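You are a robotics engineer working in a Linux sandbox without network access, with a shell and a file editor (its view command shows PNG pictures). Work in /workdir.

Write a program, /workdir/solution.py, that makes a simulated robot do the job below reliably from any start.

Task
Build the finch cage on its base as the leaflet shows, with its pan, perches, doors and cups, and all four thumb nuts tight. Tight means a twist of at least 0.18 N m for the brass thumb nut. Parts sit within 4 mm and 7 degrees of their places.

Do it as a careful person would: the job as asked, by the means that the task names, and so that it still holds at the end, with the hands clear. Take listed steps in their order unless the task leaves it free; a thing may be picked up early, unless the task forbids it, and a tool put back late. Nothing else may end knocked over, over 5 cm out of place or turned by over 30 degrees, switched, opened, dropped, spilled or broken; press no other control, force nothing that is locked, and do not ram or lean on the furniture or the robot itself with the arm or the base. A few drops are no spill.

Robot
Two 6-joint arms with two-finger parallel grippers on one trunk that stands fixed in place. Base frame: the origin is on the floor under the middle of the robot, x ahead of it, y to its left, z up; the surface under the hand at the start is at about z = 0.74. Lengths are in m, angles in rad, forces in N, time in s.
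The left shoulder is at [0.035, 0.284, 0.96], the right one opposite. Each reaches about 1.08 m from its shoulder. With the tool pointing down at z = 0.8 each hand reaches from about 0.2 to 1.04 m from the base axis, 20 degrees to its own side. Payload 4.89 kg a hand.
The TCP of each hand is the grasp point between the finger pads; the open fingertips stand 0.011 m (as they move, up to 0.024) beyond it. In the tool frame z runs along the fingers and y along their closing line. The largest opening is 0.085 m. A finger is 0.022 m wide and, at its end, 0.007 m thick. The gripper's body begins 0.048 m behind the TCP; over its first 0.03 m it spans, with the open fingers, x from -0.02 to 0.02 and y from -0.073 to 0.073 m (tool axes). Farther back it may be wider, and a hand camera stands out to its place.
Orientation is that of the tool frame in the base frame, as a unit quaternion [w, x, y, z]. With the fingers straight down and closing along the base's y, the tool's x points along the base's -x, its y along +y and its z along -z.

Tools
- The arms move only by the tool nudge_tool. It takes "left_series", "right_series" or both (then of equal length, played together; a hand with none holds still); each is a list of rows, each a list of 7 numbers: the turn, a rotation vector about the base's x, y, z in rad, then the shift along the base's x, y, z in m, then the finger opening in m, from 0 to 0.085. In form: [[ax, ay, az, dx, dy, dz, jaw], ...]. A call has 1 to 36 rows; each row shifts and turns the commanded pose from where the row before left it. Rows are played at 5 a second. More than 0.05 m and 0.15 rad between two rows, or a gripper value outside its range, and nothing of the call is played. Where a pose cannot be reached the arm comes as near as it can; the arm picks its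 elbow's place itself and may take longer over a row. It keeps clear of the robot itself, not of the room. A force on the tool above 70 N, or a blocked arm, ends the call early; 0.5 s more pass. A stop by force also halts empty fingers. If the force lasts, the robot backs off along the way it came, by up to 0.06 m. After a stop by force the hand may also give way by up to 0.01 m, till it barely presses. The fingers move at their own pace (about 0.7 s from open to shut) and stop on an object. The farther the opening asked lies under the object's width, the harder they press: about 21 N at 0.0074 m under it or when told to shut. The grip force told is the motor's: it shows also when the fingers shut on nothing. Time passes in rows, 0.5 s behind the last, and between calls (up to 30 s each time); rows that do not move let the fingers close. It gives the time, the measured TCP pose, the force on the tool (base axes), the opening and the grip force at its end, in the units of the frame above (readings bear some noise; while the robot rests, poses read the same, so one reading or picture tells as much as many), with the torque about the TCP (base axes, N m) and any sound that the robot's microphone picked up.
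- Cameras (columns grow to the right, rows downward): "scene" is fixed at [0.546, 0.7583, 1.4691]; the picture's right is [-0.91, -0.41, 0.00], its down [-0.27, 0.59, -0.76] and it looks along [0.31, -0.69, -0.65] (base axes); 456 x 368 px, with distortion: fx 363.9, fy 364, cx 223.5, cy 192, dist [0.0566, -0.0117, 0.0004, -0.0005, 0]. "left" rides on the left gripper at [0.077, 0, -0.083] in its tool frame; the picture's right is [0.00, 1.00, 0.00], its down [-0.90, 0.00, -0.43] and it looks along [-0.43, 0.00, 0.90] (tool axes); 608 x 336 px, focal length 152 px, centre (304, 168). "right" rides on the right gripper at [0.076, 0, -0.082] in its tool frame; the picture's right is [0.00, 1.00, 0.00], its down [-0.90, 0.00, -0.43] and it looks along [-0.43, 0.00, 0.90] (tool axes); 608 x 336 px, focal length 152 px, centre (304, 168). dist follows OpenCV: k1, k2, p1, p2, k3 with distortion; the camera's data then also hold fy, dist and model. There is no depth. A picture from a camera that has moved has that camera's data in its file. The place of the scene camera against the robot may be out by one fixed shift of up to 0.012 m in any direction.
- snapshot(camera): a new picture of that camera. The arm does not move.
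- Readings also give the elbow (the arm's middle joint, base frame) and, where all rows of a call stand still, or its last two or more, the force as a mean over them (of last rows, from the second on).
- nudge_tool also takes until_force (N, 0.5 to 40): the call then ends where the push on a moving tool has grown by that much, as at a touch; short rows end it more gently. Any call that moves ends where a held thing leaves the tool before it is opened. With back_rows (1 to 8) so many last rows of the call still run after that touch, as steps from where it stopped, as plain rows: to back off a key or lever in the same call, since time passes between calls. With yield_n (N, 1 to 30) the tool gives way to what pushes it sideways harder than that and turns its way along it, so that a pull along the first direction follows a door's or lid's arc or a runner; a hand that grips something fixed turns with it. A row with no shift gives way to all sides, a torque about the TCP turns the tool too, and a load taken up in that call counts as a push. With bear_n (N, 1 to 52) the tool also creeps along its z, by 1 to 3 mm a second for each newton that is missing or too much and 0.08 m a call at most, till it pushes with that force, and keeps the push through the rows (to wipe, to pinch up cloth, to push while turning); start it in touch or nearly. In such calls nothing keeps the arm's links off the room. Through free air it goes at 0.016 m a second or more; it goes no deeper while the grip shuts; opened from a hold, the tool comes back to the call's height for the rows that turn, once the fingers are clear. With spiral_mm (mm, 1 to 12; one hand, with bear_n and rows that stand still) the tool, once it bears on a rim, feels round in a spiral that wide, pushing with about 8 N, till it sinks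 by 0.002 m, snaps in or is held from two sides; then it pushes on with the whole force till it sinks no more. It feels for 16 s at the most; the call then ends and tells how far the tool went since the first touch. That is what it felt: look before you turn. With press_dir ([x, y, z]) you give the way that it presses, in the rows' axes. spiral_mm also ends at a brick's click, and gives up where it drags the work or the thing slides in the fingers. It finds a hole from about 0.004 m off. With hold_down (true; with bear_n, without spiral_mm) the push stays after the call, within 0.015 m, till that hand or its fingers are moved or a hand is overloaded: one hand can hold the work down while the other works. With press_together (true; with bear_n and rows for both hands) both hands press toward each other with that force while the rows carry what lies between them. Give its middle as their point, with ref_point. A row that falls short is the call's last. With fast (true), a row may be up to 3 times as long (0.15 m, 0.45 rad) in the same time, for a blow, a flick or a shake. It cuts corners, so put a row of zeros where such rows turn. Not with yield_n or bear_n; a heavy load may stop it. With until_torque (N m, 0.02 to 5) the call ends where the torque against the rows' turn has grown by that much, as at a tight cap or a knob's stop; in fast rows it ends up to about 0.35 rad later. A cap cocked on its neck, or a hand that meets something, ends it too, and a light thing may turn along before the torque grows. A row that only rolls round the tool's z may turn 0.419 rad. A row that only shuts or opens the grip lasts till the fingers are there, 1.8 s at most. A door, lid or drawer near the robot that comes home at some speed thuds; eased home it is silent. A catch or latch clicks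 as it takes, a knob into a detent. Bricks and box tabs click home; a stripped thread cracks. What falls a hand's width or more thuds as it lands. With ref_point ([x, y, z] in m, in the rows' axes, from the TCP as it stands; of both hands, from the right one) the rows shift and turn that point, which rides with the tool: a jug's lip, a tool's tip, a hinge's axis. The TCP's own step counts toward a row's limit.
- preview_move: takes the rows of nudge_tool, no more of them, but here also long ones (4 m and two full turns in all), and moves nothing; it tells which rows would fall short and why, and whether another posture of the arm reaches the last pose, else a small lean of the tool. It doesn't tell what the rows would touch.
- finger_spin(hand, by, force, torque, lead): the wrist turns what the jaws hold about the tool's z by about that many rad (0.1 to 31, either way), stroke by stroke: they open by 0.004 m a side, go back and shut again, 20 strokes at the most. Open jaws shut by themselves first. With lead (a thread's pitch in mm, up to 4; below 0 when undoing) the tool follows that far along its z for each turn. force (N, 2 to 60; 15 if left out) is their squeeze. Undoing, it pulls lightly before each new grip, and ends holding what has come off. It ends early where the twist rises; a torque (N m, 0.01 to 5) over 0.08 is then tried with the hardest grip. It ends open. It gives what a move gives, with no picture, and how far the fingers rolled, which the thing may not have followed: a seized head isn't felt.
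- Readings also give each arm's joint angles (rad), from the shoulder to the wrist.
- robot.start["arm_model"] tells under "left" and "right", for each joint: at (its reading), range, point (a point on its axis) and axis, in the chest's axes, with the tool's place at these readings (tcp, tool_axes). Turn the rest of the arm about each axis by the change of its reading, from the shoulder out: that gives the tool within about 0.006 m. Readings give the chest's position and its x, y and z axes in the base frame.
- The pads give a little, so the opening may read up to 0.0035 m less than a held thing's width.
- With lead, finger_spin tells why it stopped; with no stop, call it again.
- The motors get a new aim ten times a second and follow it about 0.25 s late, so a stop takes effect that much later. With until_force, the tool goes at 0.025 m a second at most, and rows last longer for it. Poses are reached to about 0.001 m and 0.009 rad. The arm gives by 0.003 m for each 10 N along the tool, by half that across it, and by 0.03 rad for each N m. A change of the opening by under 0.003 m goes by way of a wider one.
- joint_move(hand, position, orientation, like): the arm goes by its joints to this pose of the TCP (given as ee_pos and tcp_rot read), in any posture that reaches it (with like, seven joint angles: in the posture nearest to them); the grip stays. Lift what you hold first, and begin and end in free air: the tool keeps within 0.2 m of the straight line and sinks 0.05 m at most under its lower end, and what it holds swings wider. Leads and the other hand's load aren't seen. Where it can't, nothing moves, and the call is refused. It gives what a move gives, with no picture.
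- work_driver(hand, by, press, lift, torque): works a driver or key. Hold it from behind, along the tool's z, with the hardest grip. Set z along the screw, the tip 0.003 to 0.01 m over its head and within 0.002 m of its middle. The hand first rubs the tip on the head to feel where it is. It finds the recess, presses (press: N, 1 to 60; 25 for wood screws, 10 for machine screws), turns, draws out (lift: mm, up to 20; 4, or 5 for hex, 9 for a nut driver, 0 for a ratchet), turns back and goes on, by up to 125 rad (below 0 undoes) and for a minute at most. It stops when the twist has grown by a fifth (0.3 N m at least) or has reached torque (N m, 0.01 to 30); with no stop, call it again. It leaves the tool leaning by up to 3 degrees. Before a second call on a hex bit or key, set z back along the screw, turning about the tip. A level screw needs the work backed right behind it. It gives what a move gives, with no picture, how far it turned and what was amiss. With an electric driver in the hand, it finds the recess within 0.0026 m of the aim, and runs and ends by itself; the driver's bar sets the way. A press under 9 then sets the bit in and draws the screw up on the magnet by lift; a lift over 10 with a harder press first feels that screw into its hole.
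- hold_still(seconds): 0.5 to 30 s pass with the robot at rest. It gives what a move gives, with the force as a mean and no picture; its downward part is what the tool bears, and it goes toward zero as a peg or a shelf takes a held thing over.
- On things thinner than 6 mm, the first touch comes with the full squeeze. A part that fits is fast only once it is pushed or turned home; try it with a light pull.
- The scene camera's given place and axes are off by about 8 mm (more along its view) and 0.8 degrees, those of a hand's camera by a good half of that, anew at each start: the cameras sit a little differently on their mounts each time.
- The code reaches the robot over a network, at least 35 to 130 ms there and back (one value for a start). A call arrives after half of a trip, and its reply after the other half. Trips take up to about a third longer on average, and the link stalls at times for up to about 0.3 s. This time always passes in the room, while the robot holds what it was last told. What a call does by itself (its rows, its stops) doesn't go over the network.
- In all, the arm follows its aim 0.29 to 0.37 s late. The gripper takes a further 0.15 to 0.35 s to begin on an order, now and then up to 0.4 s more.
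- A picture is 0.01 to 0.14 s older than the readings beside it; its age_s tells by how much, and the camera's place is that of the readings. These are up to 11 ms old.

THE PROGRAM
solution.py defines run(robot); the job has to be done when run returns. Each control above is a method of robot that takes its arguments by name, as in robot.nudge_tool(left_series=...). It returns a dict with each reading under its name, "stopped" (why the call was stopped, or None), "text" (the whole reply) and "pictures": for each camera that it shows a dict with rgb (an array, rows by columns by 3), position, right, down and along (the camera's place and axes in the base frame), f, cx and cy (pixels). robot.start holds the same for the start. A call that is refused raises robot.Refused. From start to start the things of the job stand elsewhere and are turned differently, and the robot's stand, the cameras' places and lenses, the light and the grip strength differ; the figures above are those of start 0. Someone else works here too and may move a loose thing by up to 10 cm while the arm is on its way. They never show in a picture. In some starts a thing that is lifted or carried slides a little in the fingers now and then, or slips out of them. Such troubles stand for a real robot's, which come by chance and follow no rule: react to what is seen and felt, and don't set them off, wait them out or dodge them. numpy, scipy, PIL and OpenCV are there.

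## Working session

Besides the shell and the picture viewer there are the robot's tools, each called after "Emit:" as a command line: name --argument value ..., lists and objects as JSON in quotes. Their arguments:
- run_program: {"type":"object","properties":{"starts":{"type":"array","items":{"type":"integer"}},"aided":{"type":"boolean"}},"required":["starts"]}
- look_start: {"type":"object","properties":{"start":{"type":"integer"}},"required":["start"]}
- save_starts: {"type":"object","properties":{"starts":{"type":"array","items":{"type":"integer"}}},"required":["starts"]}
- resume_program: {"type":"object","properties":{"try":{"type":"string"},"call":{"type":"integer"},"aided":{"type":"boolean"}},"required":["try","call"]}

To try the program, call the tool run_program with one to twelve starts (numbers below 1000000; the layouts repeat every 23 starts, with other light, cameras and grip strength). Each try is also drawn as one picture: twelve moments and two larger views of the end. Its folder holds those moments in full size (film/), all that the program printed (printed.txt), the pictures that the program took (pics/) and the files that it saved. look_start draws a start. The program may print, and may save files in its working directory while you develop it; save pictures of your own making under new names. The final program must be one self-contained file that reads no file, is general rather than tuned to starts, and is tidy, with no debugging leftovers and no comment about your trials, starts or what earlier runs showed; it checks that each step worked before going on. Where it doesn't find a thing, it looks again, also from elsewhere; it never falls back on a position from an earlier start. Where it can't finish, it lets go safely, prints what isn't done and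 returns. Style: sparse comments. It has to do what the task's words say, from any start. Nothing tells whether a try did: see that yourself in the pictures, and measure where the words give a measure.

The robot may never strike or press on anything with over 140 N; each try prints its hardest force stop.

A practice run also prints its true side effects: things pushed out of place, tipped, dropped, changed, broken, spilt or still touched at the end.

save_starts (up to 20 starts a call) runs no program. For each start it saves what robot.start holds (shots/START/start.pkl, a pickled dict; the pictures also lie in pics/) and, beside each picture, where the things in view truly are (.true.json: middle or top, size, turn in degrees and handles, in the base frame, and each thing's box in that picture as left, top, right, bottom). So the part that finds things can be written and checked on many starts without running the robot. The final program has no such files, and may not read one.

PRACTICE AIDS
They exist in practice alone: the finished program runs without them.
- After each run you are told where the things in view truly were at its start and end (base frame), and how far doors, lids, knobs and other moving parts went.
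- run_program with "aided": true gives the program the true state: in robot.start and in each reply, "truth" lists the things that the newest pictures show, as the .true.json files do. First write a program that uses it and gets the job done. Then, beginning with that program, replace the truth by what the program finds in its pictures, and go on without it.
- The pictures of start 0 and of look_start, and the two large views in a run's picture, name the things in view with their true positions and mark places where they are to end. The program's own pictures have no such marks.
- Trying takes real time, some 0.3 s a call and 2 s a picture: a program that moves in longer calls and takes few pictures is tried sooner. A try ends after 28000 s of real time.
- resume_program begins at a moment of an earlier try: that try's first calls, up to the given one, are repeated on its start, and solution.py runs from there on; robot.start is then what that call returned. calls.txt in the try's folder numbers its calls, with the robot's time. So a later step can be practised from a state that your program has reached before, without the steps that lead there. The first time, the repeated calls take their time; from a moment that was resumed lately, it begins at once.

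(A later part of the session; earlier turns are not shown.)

Emit:
run_program --starts '[1,3,4,5,7,9,13,14,17,18,21,22]' --aided true

```text
start 1: the program ran to its end; ended at 23 s after 27 calls; force stops 0; side effects: none; picture: runs/007_start1/film.png
truly, at the start (base frame, m): zinc sand pan middle [0.695, 0.1, 0.763], turned -90.0 degrees; grooved post middle [0.865, 0.325, 0.824], turned -90.0 degrees; grooved post middle [0.865, -0.125, 0.824], turned -90.0 degrees; grooved post middle [0.865, 0.387, 0.824], turned -90.0 degrees; grooved post middle [0.865, -0.187, 0.824], turned -90.0 degrees; cage front middle [0.953, 0.433, 0.821], turned -90.0 degrees; cage back middle [1.021, 0.433, 0.821], turned 90.0 degrees; ringed cage end middle [0.76, 0.57, 0.76], turned 100.0 degrees; yellow seed cup middle [1.08, 0.438, 0.771], turned -149.0 degrees; sliding mesh door middle [0.642, 0.355, 0.763], turned 151.0 degrees; wooden perch middle [0.704, -0.161, 0.769], turned 0.0 degrees; ringed cage end middle [0.708, -0.3, 0.772], turned 14.0 degrees; blue water cup middle [0.863, -0.378, 0.759], turned 136.0 degrees; sliding mesh door middle [0.827, 0.421, 0.763], turned -126.0 degrees; wooden perch middle [0.769, -0.165, 0.769], turned 0.0 degrees; cage roof middle [1.034, -0.308, 0.776], turned 122.0 degrees
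truly, at the end (base frame, m): zinc sand pan middle [0.695, 0.1, 0.763], turned -90.0 degrees; grooved post middle [0.865, 0.325, 0.824], turned -90.0 degrees; grooved post middle [0.865, -0.125, 0.824], turned -90.0 degrees; grooved post middle [0.865, 0.387, 0.824], turned -90.0 degrees; grooved post middle [0.865, -0.187, 0.824], turned -90.0 degrees; cage front middle [0.953, 0.433, 0.821], turned -90.0 degrees; cage back middle [1.021, 0.433, 0.821], turned 90.0 degrees; ringed cage end middle [0.76, 0.57, 0.76], turned 100.0 degrees; yellow seed cup middle [1.08, 0.438, 0.771], turned -149.0 degrees; sliding mesh door middle [0.642, 0.355, 0.763], turned 151.0 degrees; wooden perch middle [0.704, -0.161, 0.769], turned 0.0 degrees; ringed cage end middle [0.708, -0.3, 0.772], turned 14.0 degrees; blue water cup middle [0.863, -0.378, 0.759], turned 136.0 degrees; sliding mesh door middle [0.827, 0.421, 0.763], turned -126.0 degrees; wooden perch middle [0.769, -0.165, 0.769], turned 0.0 degrees; cage roof middle [1.034, -0.308, 0.776], turned 122.0 degrees
(np.float64(0.002302172886644294), np.float64(0.004514624336017412))
(np.float64(0.002956349099818879), np.float64(0.004898969687542112))
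(np.float64(0.0021393037744234455), np.float64(0.005294587595803087))
(np.float64(0.0024297710303372343), np.float64(0.000764731651710856))
(np.float64(0.00227090001326983), np.float64(0.005708472508348209))
(np.float64(0.002422808287917133), np.float64(0.008944212282230968))
(np.float64(0.002658320055621111), np.float64(0.0056360566157115195))
234 59

start 3: the program ran to its end; ended at 24 s after 27 calls; force stops 0; side effects: none; picture: runs/007_start3/film.png
truly, at the start (base frame, m): zinc sand pan middle [0.745, -0.05, 0.763], turned -90.0 degrees; grooved post middle [0.915, 0.175, 0.824], turned -90.0 degrees; grooved post middle [0.915, -0.275, 0.824], turned -90.0 degrees; grooved post middle [0.915, 0.237, 0.824], turned -90.0 degrees; grooved post middle [0.915, -0.337, 0.824], turned -90.0 degrees; cage front middle [1.003, 0.283, 0.821], turned -90.0 degrees; cage back middle [1.071, 0.283, 0.821], turned 90.0 degrees; ringed cage end middle [0.784, 0.327, 0.77], turned 179.0 degrees; yellow seed cup middle [0.948, 0.42, 0.759], turned -46.0 degrees; sliding mesh door middle [0.87, 0.416, 0.751], turned 84.0 degrees; wooden perch middle [0.754, -0.315, 0.769], turned 0.0 degrees; ringed cage end middle [0.73, -0.477, 0.776], turned -73.0 degrees; blue water cup middle [0.796, -0.444, 0.771], turned -178.0 degrees; sliding mesh door middle [0.738, 0.219, 0.763], turned -3.0 degrees; wooden perch middle [0.819, -0.315, 0.769], turned 0.0 degrees; cage roof middle [1.07, -0.395, 0.776], turned -73.0 degrees
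truly, at the end (base frame, m): zinc sand pan middle [0.745, -0.05, 0.763], turned -90.0 degrees; grooved post middle [0.915, 0.175, 0.824], turned -90.0 degrees; grooved post middle [0.915, -0.275, 0.824], turned -90.0 degrees; grooved post middle [0.915, 0.237, 0.824], turned -90.0 degrees; grooved post middle [0.915, -0.337, 0.824], turned -90.0 degrees; cage front middle [1.003, 0.283, 0.821], turned -90.0 degrees; cage back middle [1.071, 0.283, 0.821], turned 90.0 degrees; ringed cage end middle [0.784, 0.327, 0.77], turned 179.0 degrees; yellow seed cup middle [0.948, 0.42, 0.759], turned -46.0 degrees; sliding mesh door middle [0.87, 0.416, 0.751], turned 84.0 degrees; wooden perch middle [0.754, -0.315, 0.769], turned 0.0 degrees; ringed cage end middle [0.73, -0.477, 0.776], turned -73.0 degrees; blue water cup middle [0.796, -0.444, 0.771], turned -178.0 degrees; sliding mesh door middle [0.738, 0.219, 0.763], turned -3.0 degrees; wooden perch middle [0.819, -0.315, 0.769], turned 0.0 degrees; cage roof middle [1.07, -0.395, 0.776], turned -73.0 degrees
(np.float64(0.002547547840571377), np.float64(0.004472128501320535))
(np.float64(0.0027313914696488984), np.float64(0.004539085317419849))
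(np.float64(0.00234370315721158), np.float64(0.005801951816485477))
(np.float64(0.0022162943204332144), np.float64(0.004524371072416613))
(np.float64(0.003009751868678358), np.float64(0.005163631077670118))
(np.float64(0.00264007575648877), np.float64(0.005999982000093666))
(np.float64(0.004156921938165318), np.float64(0.003464098150935145))
301 49

start 4: the program ran to its end; ended at 24 s after 27 calls; force stops 0; side effects: none; picture: runs/007_start4/film.png
truly, at the start (base frame, m): zinc sand pan middle [0.695, -0.1, 0.763], turned -90.0 degrees; grooved post middle [0.865, 0.125, 0.824], turned -90.0 degrees; grooved post middle [0.865, -0.325, 0.824], turned -90.0 degrees; grooved post middle [0.865, 0.187, 0.824], turned -90.0 degrees; grooved post middle [0.865, -0.387, 0.824], turned -90.0 degrees; cage front middle [0.953, 0.233, 0.821], turned -90.0 degrees; cage back middle [1.021, 0.233, 0.821], turned 90.0 degrees; ringed cage end middle [0.664, 0.341, 0.768], turned 14.0 degrees; yellow seed cup middle [0.792, 0.329, 0.771], turned -90.0 degrees; sliding mesh door middle [0.87, 0.341, 0.751], turned -158.0 degrees; wooden perch middle [0.704, -0.365, 0.769], turned 0.0 degrees; ringed cage end middle [0.72, -0.549, 0.76], turned 46.0 degrees; blue water cup middle [0.641, -0.389, 0.771], turned -65.0 degrees; sliding mesh door middle [0.785, 0.209, 0.763], turned -171.0 degrees; wooden perch middle [0.769, -0.365, 0.769], turned 0.0 degrees; cage roof middle [1.062, -0.425, 0.776], turned 169.0 degrees
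truly, at the end (base frame, m): zinc sand pan middle [0.695, -0.1, 0.763], turned -90.0 degrees; grooved post middle [0.865, 0.125, 0.824], turned -90.0 degrees; grooved post middle [0.865, -0.325, 0.824], turned -90.0 degrees; grooved post middle [0.865, 0.187, 0.824], turned -90.0 degrees; grooved post middle [0.865, -0.387, 0.824], turned -90.0 degrees; cage front middle [0.953, 0.233, 0.821], turned -90.0 degrees; cage back middle [1.021, 0.233, 0.821], turned 90.0 degrees; ringed cage end middle [0.664, 0.341, 0.768], turned 14.0 degrees; yellow seed cup middle [0.792, 0.329, 0.771], turned -90.0 degrees; sliding mesh door middle [0.87, 0.341, 0.751], turned -158.0 degrees; wooden perch middle [0.704, -0.365, 0.769], turned 0.0 degrees; ringed cage end middle [0.72, -0.549, 0.76], turned 46.0 degrees; blue water cup middle [0.641, -0.389, 0.771], turned -65.0 degrees; sliding mesh door middle [0.785, 0.209, 0.763], turned -171.0 degrees; wooden perch middle [0.769, -0.365, 0.769], turned 0.0 degrees; cage roof middle [1.062, -0.425, 0.776], turned 169.0 degrees
(np.float64(0.0023259406699226125), np.float64(0.007211071303068435))
(np.float64(0.0023692551654336275), np.float64(0.005702057767782708))
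(np.float64(0.0022559594341243602), np.float64(0.006442650874547489))
291 54

start 5: the program ran to its end; ended at 25 s after 27 calls; force stops 0; side effects: none; picture: runs/007_start5/film.png
truly, at the start (base frame, m): zinc sand pan middle [0.695, 0.0, 0.763], turned -90.0 degrees; grooved post middle [0.865, 0.225, 0.824], turned -90.0 degrees; grooved post middle [0.865, -0.225, 0.824], turned -90.0 degrees; grooved post middle [0.865, 0.287, 0.824], turned -90.0 degrees; grooved post middle [0.865, -0.287, 0.824], turned -90.0 degrees; cage front middle [0.953, 0.333, 0.821], turned -90.0 degrees; cage back middle [1.021, 0.333, 0.821], turned 90.0 degrees; ringed cage end middle [0.667, 0.243, 0.77], turned 165.0 degrees; yellow seed cup middle [0.755, 0.473, 0.759], turned 84.0 degrees; sliding mesh door middle [0.848, 0.162, 0.76], turned -22.0 degrees; wooden perch middle [0.704, -0.265, 0.769], turned 0.0 degrees; ringed cage end middle [0.753, -0.389, 0.774], turned -3.0 degrees; blue water cup middle [0.723, -0.144, 0.771], turned 6.0 degrees; sliding mesh door middle [0.879, 0.4, 0.763], turned 96.0 degrees; wooden perch middle [0.769, -0.265, 0.769], turned 0.0 degrees; cage roof middle [1.008, -0.377, 0.776], turned 76.0 degrees
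truly, at the end (base frame, m): grooved post middle [0.865, 0.225, 0.824], turned -90.0 degrees; grooved post middle [0.865, -0.225, 0.824], turned -90.0 degrees; grooved post middle [0.865, 0.287, 0.824], turned -90.0 degrees; grooved post middle [0.865, -0.287, 0.824], turned -90.0 degrees; cage front middle [0.953, 0.333, 0.821], turned -90.0 degrees; cage back middle [1.021, 0.333, 0.821], turned 90.0 degrees; ringed cage end middle [0.667, 0.243, 0.77], turned 165.0 degrees; yellow seed cup middle [0.755, 0.473, 0.759], turned 84.0 degrees; sliding mesh door middle [0.848, 0.162, 0.76], turned -22.0 degrees; wooden perch middle [0.704, -0.265, 0.769], turned 0.0 degrees; ringed cage end middle [0.753, -0.389, 0.774], turned -3.0 degrees; sliding mesh door middle [0.879, 0.4, 0.763], turned 96.0 degrees; wooden perch middle [0.769, -0.265, 0.769], turned 0.0 degrees; cage roof middle [1.008, -0.377, 0.776], turned 76.0 degrees; brass thumb nut middle [0.821, 0.371, 0.759], turned -45.0 degrees; brass thumb nut middle [0.622, -0.325, 0.759], turned 149.0 degrees
(np.float64(0.003367491648096582), np.float64(0.004472128501320535))
(np.float64(0.003144837038703291), np.float64(0.0074832798516748945))
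(np.float64(0.0020799154487697222), np.float64(0.005426709129450911))
(np.float64(0.0025154561138911718), np.float64(0.005588146075034714))
(np.float64(0.004607081059690018), np.float64(0.0065014453175211585))
(np.float64(0.0027572870102164733), np.float64(0.0007305319256744633))
(np.float64(0.0020564326603165293), np.float64(0.004639440464176581))
(np.float64(0.0030675723300356067), np.float64(0.004472128501320535))
(np.float64(0.003910242959203494), np.float64(0.006324534238594923))
(np.float64(0.0046602466694818075), np.float64(0.004271063356122924))
(np.float64(0.005082089580176149), np.float64(0.0119939706460664))
235 64

start 7: the program ran to its end; ended at 24 s after 27 calls; force stops 0; side effects: none; picture: runs/007_start7/film.png
truly, at the start (base frame, m): zinc sand pan middle [0.695, -0.05, 0.763], turned -90.0 degrees; grooved post middle [0.865, 0.175, 0.824], turned -90.0 degrees; grooved post middle [0.865, -0.275, 0.824], turned -90.0 degrees; grooved post middle [0.865, 0.237, 0.824], turned -90.0 degrees; grooved post middle [0.865, -0.337, 0.824], turned -90.0 degrees; cage front middle [0.953, 0.283, 0.821], turned -90.0 degrees; cage back middle [1.021, 0.283, 0.821], turned 90.0 degrees; ringed cage end middle [0.706, 0.351, 0.773], turned -179.0 degrees; yellow seed cup middle [0.829, 0.437, 0.759], turned 37.0 degrees; sliding mesh door middle [0.825, 0.275, 0.763], turned -154.0 degrees; wooden perch middle [0.704, -0.315, 0.769], turned 0.0 degrees; ringed cage end middle [0.716, -0.53, 0.758], turned -133.0 degrees; blue water cup middle [0.874, -0.462, 0.771], turned -62.0 degrees; sliding mesh door middle [0.74, 0.168, 0.763], turned 2.0 degrees; wooden perch middle [0.769, -0.315, 0.769], turned 0.0 degrees; cage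 roof middle [1.039, -0.463, 0.776], turned 62.0 degrees
truly, at the end (base frame, m): grooved post middle [0.865, 0.175, 0.824], turned -90.0 degrees; grooved post middle [0.865, -0.275, 0.824], turned -90.0 degrees; grooved post middle [0.865, 0.237, 0.824], turned -90.0 degrees; grooved post middle [0.865, -0.337, 0.824], turned -90.0 degrees; cage front middle [0.953, 0.283, 0.821], turned -90.0 degrees; cage back middle [1.021, 0.283, 0.821], turned 90.0 degrees; ringed cage end middle [0.706, 0.351, 0.773], turned -179.0 degrees; yellow seed cup middle [0.829, 0.437, 0.759], turned 37.0 degrees; sliding mesh door middle [0.825, 0.275, 0.763], turned -154.0 degrees; wooden perch middle [0.704, -0.315, 0.769], turned 0.0 degrees; ringed cage end middle [0.716, -0.53, 0.758], turned -133.0 degrees; blue water cup middle [0.874, -0.462, 0.771], turned -62.0 degrees; sliding mesh door middle [0.74, 0.168, 0.763], turned 2.0 degrees; wooden perch middle [0.769, -0.315, 0.769], turned 0.0 degrees; cage roof middle [1.039, -0.463, 0.776], turned 62.0 degrees; brass thumb nut middle [0.618, 0.298, 0.759], turned 149.0 degrees
185 56

start 9: the program ran to its end; ended at 22 s after 27 calls; force stops 0; side effects: none; picture: runs/007_start9/film.png
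truly, at the start (base frame, m): zinc sand pan middle [0.695, 0.1, 0.763], turned -90.0 degrees; grooved post middle [0.865, 0.325, 0.824], turned -90.0 degrees; grooved post middle [0.865, -0.125, 0.824], turned -90.0 degrees; grooved post middle [0.865, 0.387, 0.824], turned -90.0 degrees; grooved post middle [0.865, -0.187, 0.824], turned -90.0 degrees; cage front middle [0.953, 0.433, 0.821], turned -90.0 degrees; cage back middle [1.021, 0.433, 0.821], turned 90.0 degrees; ringed cage end middle [0.679, 0.436, 0.77], turned -73.0 degrees; yellow seed cup middle [0.787, 0.292, 0.771], turned 165.0 degrees; sliding mesh door middle [0.934, 0.576, 0.748], turned 179.0 degrees; wooden perch middle [0.704, -0.165, 0.769], turned 0.0 degrees; ringed cage end middle [0.723, -0.387, 0.763], turned -73.0 degrees; blue water cup middle [0.909, -0.368, 0.76], turned -176.0 degrees; sliding mesh door middle [0.888, 0.488, 0.763], turned -155.0 degrees; wooden perch middle [0.769, -0.165, 0.769], turned 0.0 degrees; cage roof middle [1.074, -0.281, 0.776], turned -116.0 degrees
truly, at the end (base frame, m): zinc sand pan middle [0.695, 0.1, 0.763], turned -90.0 degrees; grooved post middle [0.865, 0.325, 0.824], turned -90.0 degrees; grooved post middle [0.865, -0.125, 0.824], turned -90.0 degrees; grooved post middle [0.865, 0.387, 0.824], turned -90.0 degrees; grooved post middle [0.865, -0.187, 0.824], turned -90.0 degrees; cage front middle [0.953, 0.433, 0.821], turned -90.0 degrees; cage back middle [1.021, 0.433, 0.821], turned 90.0 degrees; ringed cage end middle [0.679, 0.436, 0.77], turned -73.0 degrees; yellow seed cup middle [0.787, 0.292, 0.771], turned 165.0 degrees; sliding mesh door middle [0.934, 0.576, 0.748], turned 179.0 degrees; wooden perch middle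 [0.704, -0.165, 0.769], turned 0.0 degrees; ringed cage end middle [0.723, -0.387, 0.763], turned -73.0 degrees; blue water cup middle [0.909, -0.368, 0.76], turned -176.0 degrees; sliding mesh door middle [0.888, 0.488, 0.763], turned -155.0 degrees; wooden perch middle [0.769, -0.165, 0.769], turned 0.0 degrees; cage roof middle [1.074, -0.281, 0.776], turned -116.0 degrees
(np.float64(0.0020999999999999908), np.float64(0.005650095636291348))
(np.float64(0.0027239676943752057), np.float64(0.009165087234657799))
(np.float64(0.003190525505494126), np.float64(0.002141276173647733))
(np.float64(0.0025806975801127745), np.float64(0.003999994666493373))
(np.float64(0.003084444807004254), np.float64(0.0037314247636033287))
289 52

start 13: the program ran to its end; ended at 24 s after 27 calls; force stops 0; side effects: none; picture: runs/007_start13/film.png
truly, at the start (base frame, m): zinc sand pan middle [0.745, 0.0, 0.763], turned -90.0 degrees; grooved post middle [0.915, 0.225, 0.824], turned -90.0 degrees; grooved post middle [0.915, -0.225, 0.824], turned -90.0 degrees; grooved post middle [0.915, 0.287, 0.824], turned -90.0 degrees; grooved post middle [0.915, -0.287, 0.824], turned -90.0 degrees; cage front middle [1.003, 0.333, 0.821], turned -90.0 degrees; cage back middle [1.071, 0.333, 0.821], turned 90.0 degrees; ringed cage end middle [0.754, 0.355, 0.77], turned -80.0 degrees; yellow seed cup middle [0.801, 0.456, 0.759], turned -91.0 degrees; sliding mesh door middle [0.71, 0.124, 0.763], turned 173.0 degrees; wooden perch middle [0.754, -0.265, 0.769], turned 0.0 degrees; ringed cage end middle [0.711, -0.441, 0.774], turned 29.0 degrees; blue water cup middle [0.928, -0.435, 0.771], turned -166.0 degrees; sliding mesh door middle [0.841, 0.197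, 0.762], turned 167.0 degrees; wooden perch middle [0.819, -0.265, 0.769], turned 0.0 degrees; cage roof middle [1.105, -0.372, 0.776], turned 55.0 degrees
truly, at the end (base frame, m): zinc sand pan middle [0.745, 0.0, 0.763], turned -90.0 degrees; grooved post middle [0.915, 0.225, 0.824], turned -90.0 degrees; grooved post middle [0.915, -0.225, 0.824], turned -90.0 degrees; grooved post middle [0.915, 0.287, 0.824], turned -90.0 degrees; grooved post middle [0.915, -0.287, 0.824], turned -90.0 degrees; cage front middle [1.003, 0.333, 0.821], turned -90.0 degrees; cage back middle [1.071, 0.333, 0.821], turned 90.0 degrees; ringed cage end middle [0.754, 0.355, 0.77], turned -80.0 degrees; yellow seed cup middle [0.801, 0.456, 0.759], turned -91.0 degrees; sliding mesh door middle [0.71, 0.124, 0.763], turned 173.0 degrees; wooden perch middle [0.754, -0.265, 0.769], turned 0.0 degrees; ringed cage end middle [0.711, -0.441, 0.774], turned 29.0 degrees; blue water cup middle [0.928, -0.435, 0.771], turned -166.0 degrees; sliding mesh door middle [0.841, 0.197, 0.762], turned 167.0 degrees; wooden perch middle [0.819, -0.265, 0.769], turned 0.0 degrees; cage roof middle [1.105, -0.372, 0.776], turned 55.0 degrees
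291 54

start 14: the program ran to its end; ended at 23 s after 27 calls; force stops 0; side effects: none; picture: runs/007_start14/film.png
truly, at the start (base frame, m): zinc sand pan middle [0.695, 0.1, 0.763], turned -90.0 degrees; grooved post middle [0.865, 0.325, 0.824], turned -90.0 degrees; grooved post middle [0.865, -0.125, 0.824], turned -90.0 degrees; grooved post middle [0.865, 0.387, 0.824], turned -90.0 degrees; grooved post middle [0.865, -0.187, 0.824], turned -90.0 degrees; cage front middle [0.953, 0.433, 0.821], turned -90.0 degrees; cage back middle [1.021, 0.433, 0.821], turned 90.0 degrees; ringed cage end middle [0.696, 0.483, 0.77], turned -66.0 degrees; yellow seed cup middle [1.089, 0.387, 0.771], turned 6.0 degrees; sliding mesh door middle [0.624, 0.359, 0.763], turned -45.0 degrees; wooden perch middle [0.704, -0.165, 0.769], turned 0.0 degrees; ringed cage end middle [0.742, -0.388, 0.758], turned -158.0 degrees; blue water cup middle [0.874, -0.361, 0.759], turned -64.0 degrees; sliding mesh door middle [0.692, 0.303, 0.763], turned 29.0 degrees; wooden perch middle [0.769, -0.165, 0.769], turned 0.0 degrees; cage roof middle [1.013, -0.308, 0.776], turned -93.0 degrees
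truly, at the end (base frame, m): zinc sand pan middle [0.695, 0.1, 0.763], turned -90.0 degrees; grooved post middle [0.865, 0.325, 0.824], turned -90.0 degrees; grooved post middle [0.865, -0.125, 0.824], turned -90.0 degrees; grooved post middle [0.865, 0.387, 0.824], turned -90.0 degrees; grooved post middle [0.865, -0.187, 0.824], turned -90.0 degrees; cage front middle [0.953, 0.433, 0.821], turned -90.0 degrees; cage back middle [1.021, 0.433, 0.821], turned 90.0 degrees; ringed cage end middle [0.696, 0.483, 0.77], turned -66.0 degrees; yellow seed cup middle [1.089, 0.387, 0.771], turned 6.0 degrees; sliding mesh door middle [0.624, 0.359, 0.763], turned -45.0 degrees; wooden perch middle [0.704, -0.165, 0.769], turned 0.0 degrees; ringed cage end middle [0.742, -0.388, 0.758], turned -158.0 degrees; blue water cup middle [0.874, -0.361, 0.759], turned -64.0 degrees; sliding mesh door middle [0.692, 0.303, 0.763], turned 29.0 degrees; wooden perch middle [0.769, -0.165, 0.769], turned 0.0 degrees; cage roof middle [1.013, -0.308, 0.776], turned -93.0 degrees
(np.float64(0.0031272991542223576), np.float64(0.0031310183716105754))
(np.float64(0.004473253849269022), np.float64(0.002828425238992435))
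(np.float64(0.003945883931389793), np.float64(0.005999982000093666))
(np.float64(0.004355556954967863), np.float64(0.002587415696334468))
(np.float64(0.004131665160817863), np.float64(0.004612097554667705))
(np.float64(0.0023486704684712928), np.float64(0.003966218861849881))
(np.float64(0.0024190039135923826), np.float64(0.00827629819853826))
(np.float64(0.003605356577892742), np.float64(0.005854326125755132))
(np.float64(0.005718704220542545), np.float64(0.0045330983930223796))
(np.float64(0.0029365371884985396), np.float64(0.002141276173647733))
(np.float64(0.0035227829907616406), np.float64(0.00663322525885478))
(np.float64(0.005091986853285483), np.float64(0.006650345950251911))
(np.float64(0.0030625420152489698), np.float64(0.0032858635405471717))
185 54

start 17: the program ran to its end; ended at 25 s after 27 calls; force stops 0; side effects: none; picture: runs/007_start17/film.png
truly, at the start (base frame, m): zinc sand pan middle [0.695, 0.05, 0.763], turned -90.0 degrees; grooved post middle [0.865, 0.275, 0.824], turned -90.0 degrees; grooved post middle [0.865, -0.175, 0.824], turned -90.0 degrees; grooved post middle [0.865, 0.337, 0.824], turned -90.0 degrees; grooved post middle [0.865, -0.237, 0.824], turned -90.0 degrees; cage front middle [0.954, 0.383, 0.821], turned -90.0 degrees; cage back middle [1.021, 0.383, 0.821], turned 90.0 degrees; ringed cage end middle [0.66, 0.366, 0.77], turned -177.0 degrees; yellow seed cup middle [1.099, 0.387, 0.771], turned -173.0 degrees; sliding mesh door middle [0.704, 0.481, 0.763], turned 175.0 degrees; wooden perch middle [0.704, -0.215, 0.769], turned 0.0 degrees; ringed cage end middle [0.859, -0.418, 0.781], turned 3.0 degrees; blue water cup middle [0.859, -0.427, 0.759], turned 63.0 degrees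; sliding mesh door middle [0.755, 0.22, 0.763], turned 49.0 degrees; wooden perch middle [0.769, -0.215, 0.769], turned 0.0 degrees; cage roof middle [1.041, -0.339, 0.776], turned 99.0 degrees
truly, at the end (base frame, m): zinc sand pan middle [0.695, 0.05, 0.763], turned -90.0 degrees; grooved post middle [0.865, 0.275, 0.824], turned -90.0 degrees; grooved post middle [0.865, -0.175, 0.824], turned -90.0 degrees; grooved post middle [0.865, 0.337, 0.824], turned -90.0 degrees; grooved post middle [0.865, -0.237, 0.824], turned -90.0 degrees; cage front middle [0.954, 0.383, 0.821], turned -90.0 degrees; cage back middle [1.021, 0.383, 0.821], turned 90.0 degrees; ringed cage end middle [0.66, 0.366, 0.77], turned -177.0 degrees; yellow seed cup middle [1.099, 0.387, 0.771], turned -173.0 degrees; sliding mesh door middle [0.704, 0.481, 0.763], turned 175.0 degrees; wooden perch middle [0.704, -0.215, 0.769], turned 0.0 degrees; ringed cage end middle [0.859, -0.418, 0.781], turned 3.0 degrees; blue water cup middle [0.859, -0.427, 0.759], turned 63.0 degrees; sliding mesh door middle [0.755, 0.22, 0.763], turned 49.0 degrees; wooden perch middle [0.769, -0.215, 0.769], turned 0.0 degrees; cage roof middle [1.041, -0.339, 0.776], turned 99.0 degrees
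(np.float64(0.0030935416596516653), np.float64(0.004472128501320535))
(np.float64(0.0023299111246350623), np.float64(0.0003824966095383663))
187 54

start 18: the program ran to its end; ended at 24 s after 27 calls; force stops 0; side effects: none; picture: runs/007_start18/film.png
truly, at the start (base frame, m): zinc sand pan middle [0.695, 0.1, 0.763], turned -90.0 degrees; grooved post middle [0.865, 0.325, 0.824], turned -90.0 degrees; grooved post middle [0.865, -0.125, 0.824], turned -90.0 degrees; grooved post middle [0.865, 0.387, 0.824], turned -90.0 degrees; grooved post middle [0.865, -0.187, 0.824], turned -90.0 degrees; cage front middle [0.953, 0.433, 0.821], turned -90.0 degrees; cage back middle [1.021, 0.433, 0.821], turned 90.0 degrees; ringed cage end middle [0.768, 0.466, 0.773], turned -156.0 degrees; yellow seed cup middle [0.619, 0.419, 0.771], turned 79.0 degrees; sliding mesh door middle [0.674, 0.437, 0.762], turned -125.0 degrees; wooden perch middle [0.704, -0.165, 0.769], turned 0.0 degrees; ringed cage end middle [0.676, -0.341, 0.768], turned -149.0 degrees; blue water cup middle [0.833, -0.324, 0.771], turned 169.0 degrees; sliding mesh door middle [0.78, 0.265, 0.76], turned 175.0 degrees; wooden perch middle [0.769, -0.165, 0.769], turned 0.0 degrees; cage roof middle [1.054, -0.262, 0.776], turned -86.0 degrees
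truly, at the end (base frame, m): zinc sand pan middle [0.695, 0.1, 0.763], turned -90.0 degrees; grooved post middle [0.865, 0.325, 0.824], turned -90.0 degrees; grooved post middle [0.865, -0.125, 0.824], turned -90.0 degrees; grooved post middle [0.865, 0.387, 0.824], turned -90.0 degrees; grooved post middle [0.865, -0.187, 0.824], turned -90.0 degrees; cage front middle [0.953, 0.433, 0.821], turned -90.0 degrees; cage back middle [1.021, 0.433, 0.821], turned 90.0 degrees; ringed cage end middle [0.768, 0.466, 0.773], turned -156.0 degrees; yellow seed cup middle [0.619, 0.419, 0.771], turned 79.0 degrees; sliding mesh door middle [0.674, 0.437, 0.762], turned -125.0 degrees; wooden perch middle [0.704, -0.165, 0.769], turned 0.0 degrees; ringed cage end middle [0.676, -0.341, 0.768], turned -149.0 degrees; blue water cup middle [0.833, -0.324, 0.771], turned 169.0 degrees; wooden perch middle [0.769, -0.165, 0.769], turned 0.0 degrees; cage roof middle [1.054, -0.262, 0.776], turned -86.0 degrees; brass thumb nut middle [0.633, -0.011, 0.759], turned 146.0 degrees
(np.float64(0.002449489742783092), np.float64(0.004514624336017412))
(np.float64(0.004429446918070104), np.float64(0.0040476981110299185))
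(np.float64(0.0031764760348537355), np.float64(0.004898969687542112))
(np.float64(0.003840572873934266), np.float64(0.004898969687542112))
(np.float64(0.002540919581618632), np.float64(0.004212875950398562))
(np.float64(0.0029777601321092097), np.float64(0.005482151139172103))
(np.float64(0.0025614245244956102), np.float64(0.007070101477007701))
(np.float64(0.0034460942177545685), np.float64(0.008090354860646003))
(np.float64(0.002359683839303044), np.float64(0.007353602180996894))
(np.float64(0.002282341910055811), np.float64(0.0007305319256744633))
(np.float64(0.003629986101324301), np.float64(0.004537180504280519))
(np.float64(0.002816230628213917), np.float64(0.003953816955590247))
(np.float64(0.0026267851073127207), np.float64(0.007211071303068435))
(np.float64(0.002291287847477922), np.float64(0.005999982000093666))
(np.float64(0.002835075372466198), np.float64(0.005963789715344328))
(np.float64(0.003068113264357636), np.float64(0.004271063356122924))
241 68

start 21: the program ran to its end; ended at 23 s after 27 calls; force stops 0; side effects: none; picture: runs/007_start21/film.png
truly, at the start (base frame, m): zinc sand pan middle [0.695, 0.1, 0.763], turned -90.0 degrees; grooved post middle [0.865, 0.325, 0.824], turned -90.0 degrees; grooved post middle [0.865, -0.125, 0.824], turned -90.0 degrees; grooved post middle [0.865, 0.387, 0.824], turned -90.0 degrees; grooved post middle [0.865, -0.187, 0.824], turned -90.0 degrees; cage front middle [0.953, 0.433, 0.821], turned -90.0 degrees; cage back middle [1.021, 0.433, 0.821], turned 90.0 degrees; ringed cage end middle [0.753, 0.583, 0.758], turned -46.0 degrees; yellow seed cup middle [0.676, 0.43, 0.771], turned 88.0 degrees; sliding mesh door middle [0.638, 0.336, 0.763], turned -24.0 degrees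; wooden perch middle [0.704, -0.165, 0.769], turned 0.0 degrees; ringed cage end middle [0.771, -0.372, 0.76], turned -73.0 degrees; blue water cup middle [0.842, -0.29, 0.771], turned 104.0 degrees; sliding mesh door middle [0.853, 0.472, 0.76], turned 104.0 degrees; wooden perch middle [0.769, -0.165, 0.769], turned 0.0 degrees; cage roof middle [1.005, -0.282, 0.776], turned 100.0 degrees
truly, at the end (base frame, m): zinc sand pan middle [0.695, 0.1, 0.763], turned -90.0 degrees; grooved post middle [0.865, 0.325, 0.824], turned -90.0 degrees; grooved post middle [0.865, -0.125, 0.824], turned -90.0 degrees; grooved post middle [0.865, 0.387, 0.824], turned -90.0 degrees; grooved post middle [0.865, -0.187, 0.824], turned -90.0 degrees; cage front middle [0.953, 0.433, 0.821], turned -90.0 degrees; cage back middle [1.021, 0.433, 0.821], turned 90.0 degrees; ringed cage end middle [0.753, 0.583, 0.758], turned -46.0 degrees; yellow seed cup middle [0.676, 0.43, 0.771], turned 88.0 degrees; sliding mesh door middle [0.638, 0.336, 0.763], turned -24.0 degrees; wooden perch middle [0.704, -0.165, 0.769], turned 0.0 degrees; ringed cage end middle [0.771, -0.372, 0.76], turned -73.0 degrees; blue water cup middle [0.842, -0.29, 0.771], turned 104.0 degrees; sliding mesh door middle [0.853, 0.472, 0.76], turned 104.0 degrees; wooden perch middle [0.769, -0.165, 0.769], turned 0.0 degrees; cage roof middle [1.005, -0.282, 0.776], turned 100.0 degrees
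(np.float64(0.003722902093797232), np.float64(0.008485230463092094))
(np.float64(0.0025830220286415405), np.float64(0.004639440464176581))
(np.float64(0.0027777406497806623), np.float64(0.006370797909922599))
(np.float64(0.0028178005607210946), np.float64(0.007211071303068435))
(np.float64(0.0027937353683868955), np.float64(0.004444684660703191))
185 56

start 22: the program ran to its end; ended at 24 s after 27 calls; force stops 0; side effects: none; picture: runs/007_start22/film.png
truly, at the start (base frame, m): zinc sand pan middle [0.695, 0.0, 0.763], turned -90.0 degrees; grooved post middle [0.865, 0.225, 0.824], turned -90.0 degrees; grooved post middle [0.865, -0.225, 0.824], turned -90.0 degrees; grooved post middle [0.865, 0.287, 0.824], turned -90.0 degrees; grooved post middle [0.865, -0.287, 0.824], turned -90.0 degrees; cage front middle [0.953, 0.333, 0.821], turned -90.0 degrees; cage back middle [1.021, 0.333, 0.821], turned 90.0 degrees; ringed cage end middle [0.745, 0.521, 0.758], turned 172.0 degrees; yellow seed cup middle [0.623, 0.301, 0.771], turned 43.0 degrees; sliding mesh door middle [0.632, 0.157, 0.763], turned 108.0 degrees; wooden perch middle [0.704, -0.265, 0.769], turned 0.0 degrees; ringed cage end middle [0.683, -0.439, 0.762], turned -20.0 degrees; blue water cup middle [0.796, -0.46, 0.759], turned -49.0 degrees; sliding mesh door middle [0.818, 0.24, 0.76], turned -122.0 degrees; wooden perch middle [0.769, -0.265, 0.769], turned 0.0 degrees; cage roof middle [1.052, -0.368, 0.776], turned 171.0 degrees
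truly, at the end (base frame, m): zinc sand pan middle [0.695, 0.0, 0.763], turned -90.0 degrees; grooved post middle [0.865, 0.225, 0.824], turned -90.0 degrees; grooved post middle [0.865, -0.225, 0.824], turned -90.0 degrees; grooved post middle [0.865, 0.287, 0.824], turned -90.0 degrees; grooved post middle [0.865, -0.287, 0.824], turned -90.0 degrees; cage front middle [0.953, 0.333, 0.821], turned -90.0 degrees; cage back middle [1.021, 0.333, 0.821], turned 90.0 degrees; ringed cage end middle [0.745, 0.521, 0.758], turned 172.0 degrees; yellow seed cup middle [0.623, 0.301, 0.771], turned 43.0 degrees; wooden perch middle [0.704, -0.265, 0.769], turned 0.0 degrees; ringed cage end middle [0.683, -0.439, 0.762], turned -20.0 degrees; blue water cup middle [0.796, -0.46, 0.759], turned -49.0 degrees; sliding mesh door middle [0.818, 0.24, 0.76], turned -122.0 degrees; wooden perch middle [0.769, -0.265, 0.769], turned 0.0 degrees; cage roof middle [1.052, -0.368, 0.776], turned 171.0 degrees; brass thumb nut middle [0.708, 0.386, 0.759], turned 149.0 degrees
(np.float64(0.0023037528203021717), np.float64(0.006585005547595607))
(np.float64(0.0024603721998938503), np.float64(0.007716842930207374))
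(np.float64(0.0020553533793297913), np.float64(0.0073529511996024005))
234 59
```

```bash
cd /workdir; ls; ls src dev runs; wc -l src/*
```

```text
dev
pics
runs
shots
solution.py
src
start0
dev:
__pycache__
alltruth.py
ba.py
build.py
fitfix.py
fitp.py
fitp2.py
meas.py
mont.py
mounts.pkl
off.py
sol.py
up.py
vis.py
x_base.py
x_poses.py

runs:
002_start1
004_start2
005_start2
006_start0
006_start13
006_start3
006_start9
007_start1
007_start13
007_start14
007_start17
007_start18
007_start21
007_start22
007_start3
007_start4
007_start5
007_start7
007_start9

src:
10_geom.py
20_shape.py
30_vision.py
40_parts.py
50_rig.py
  198 src/10_geom.py
  114 src/20_shape.py
  204 src/30_vision.py
  192 src/40_parts.py
  108 src/50_rig.py
  816 total
```

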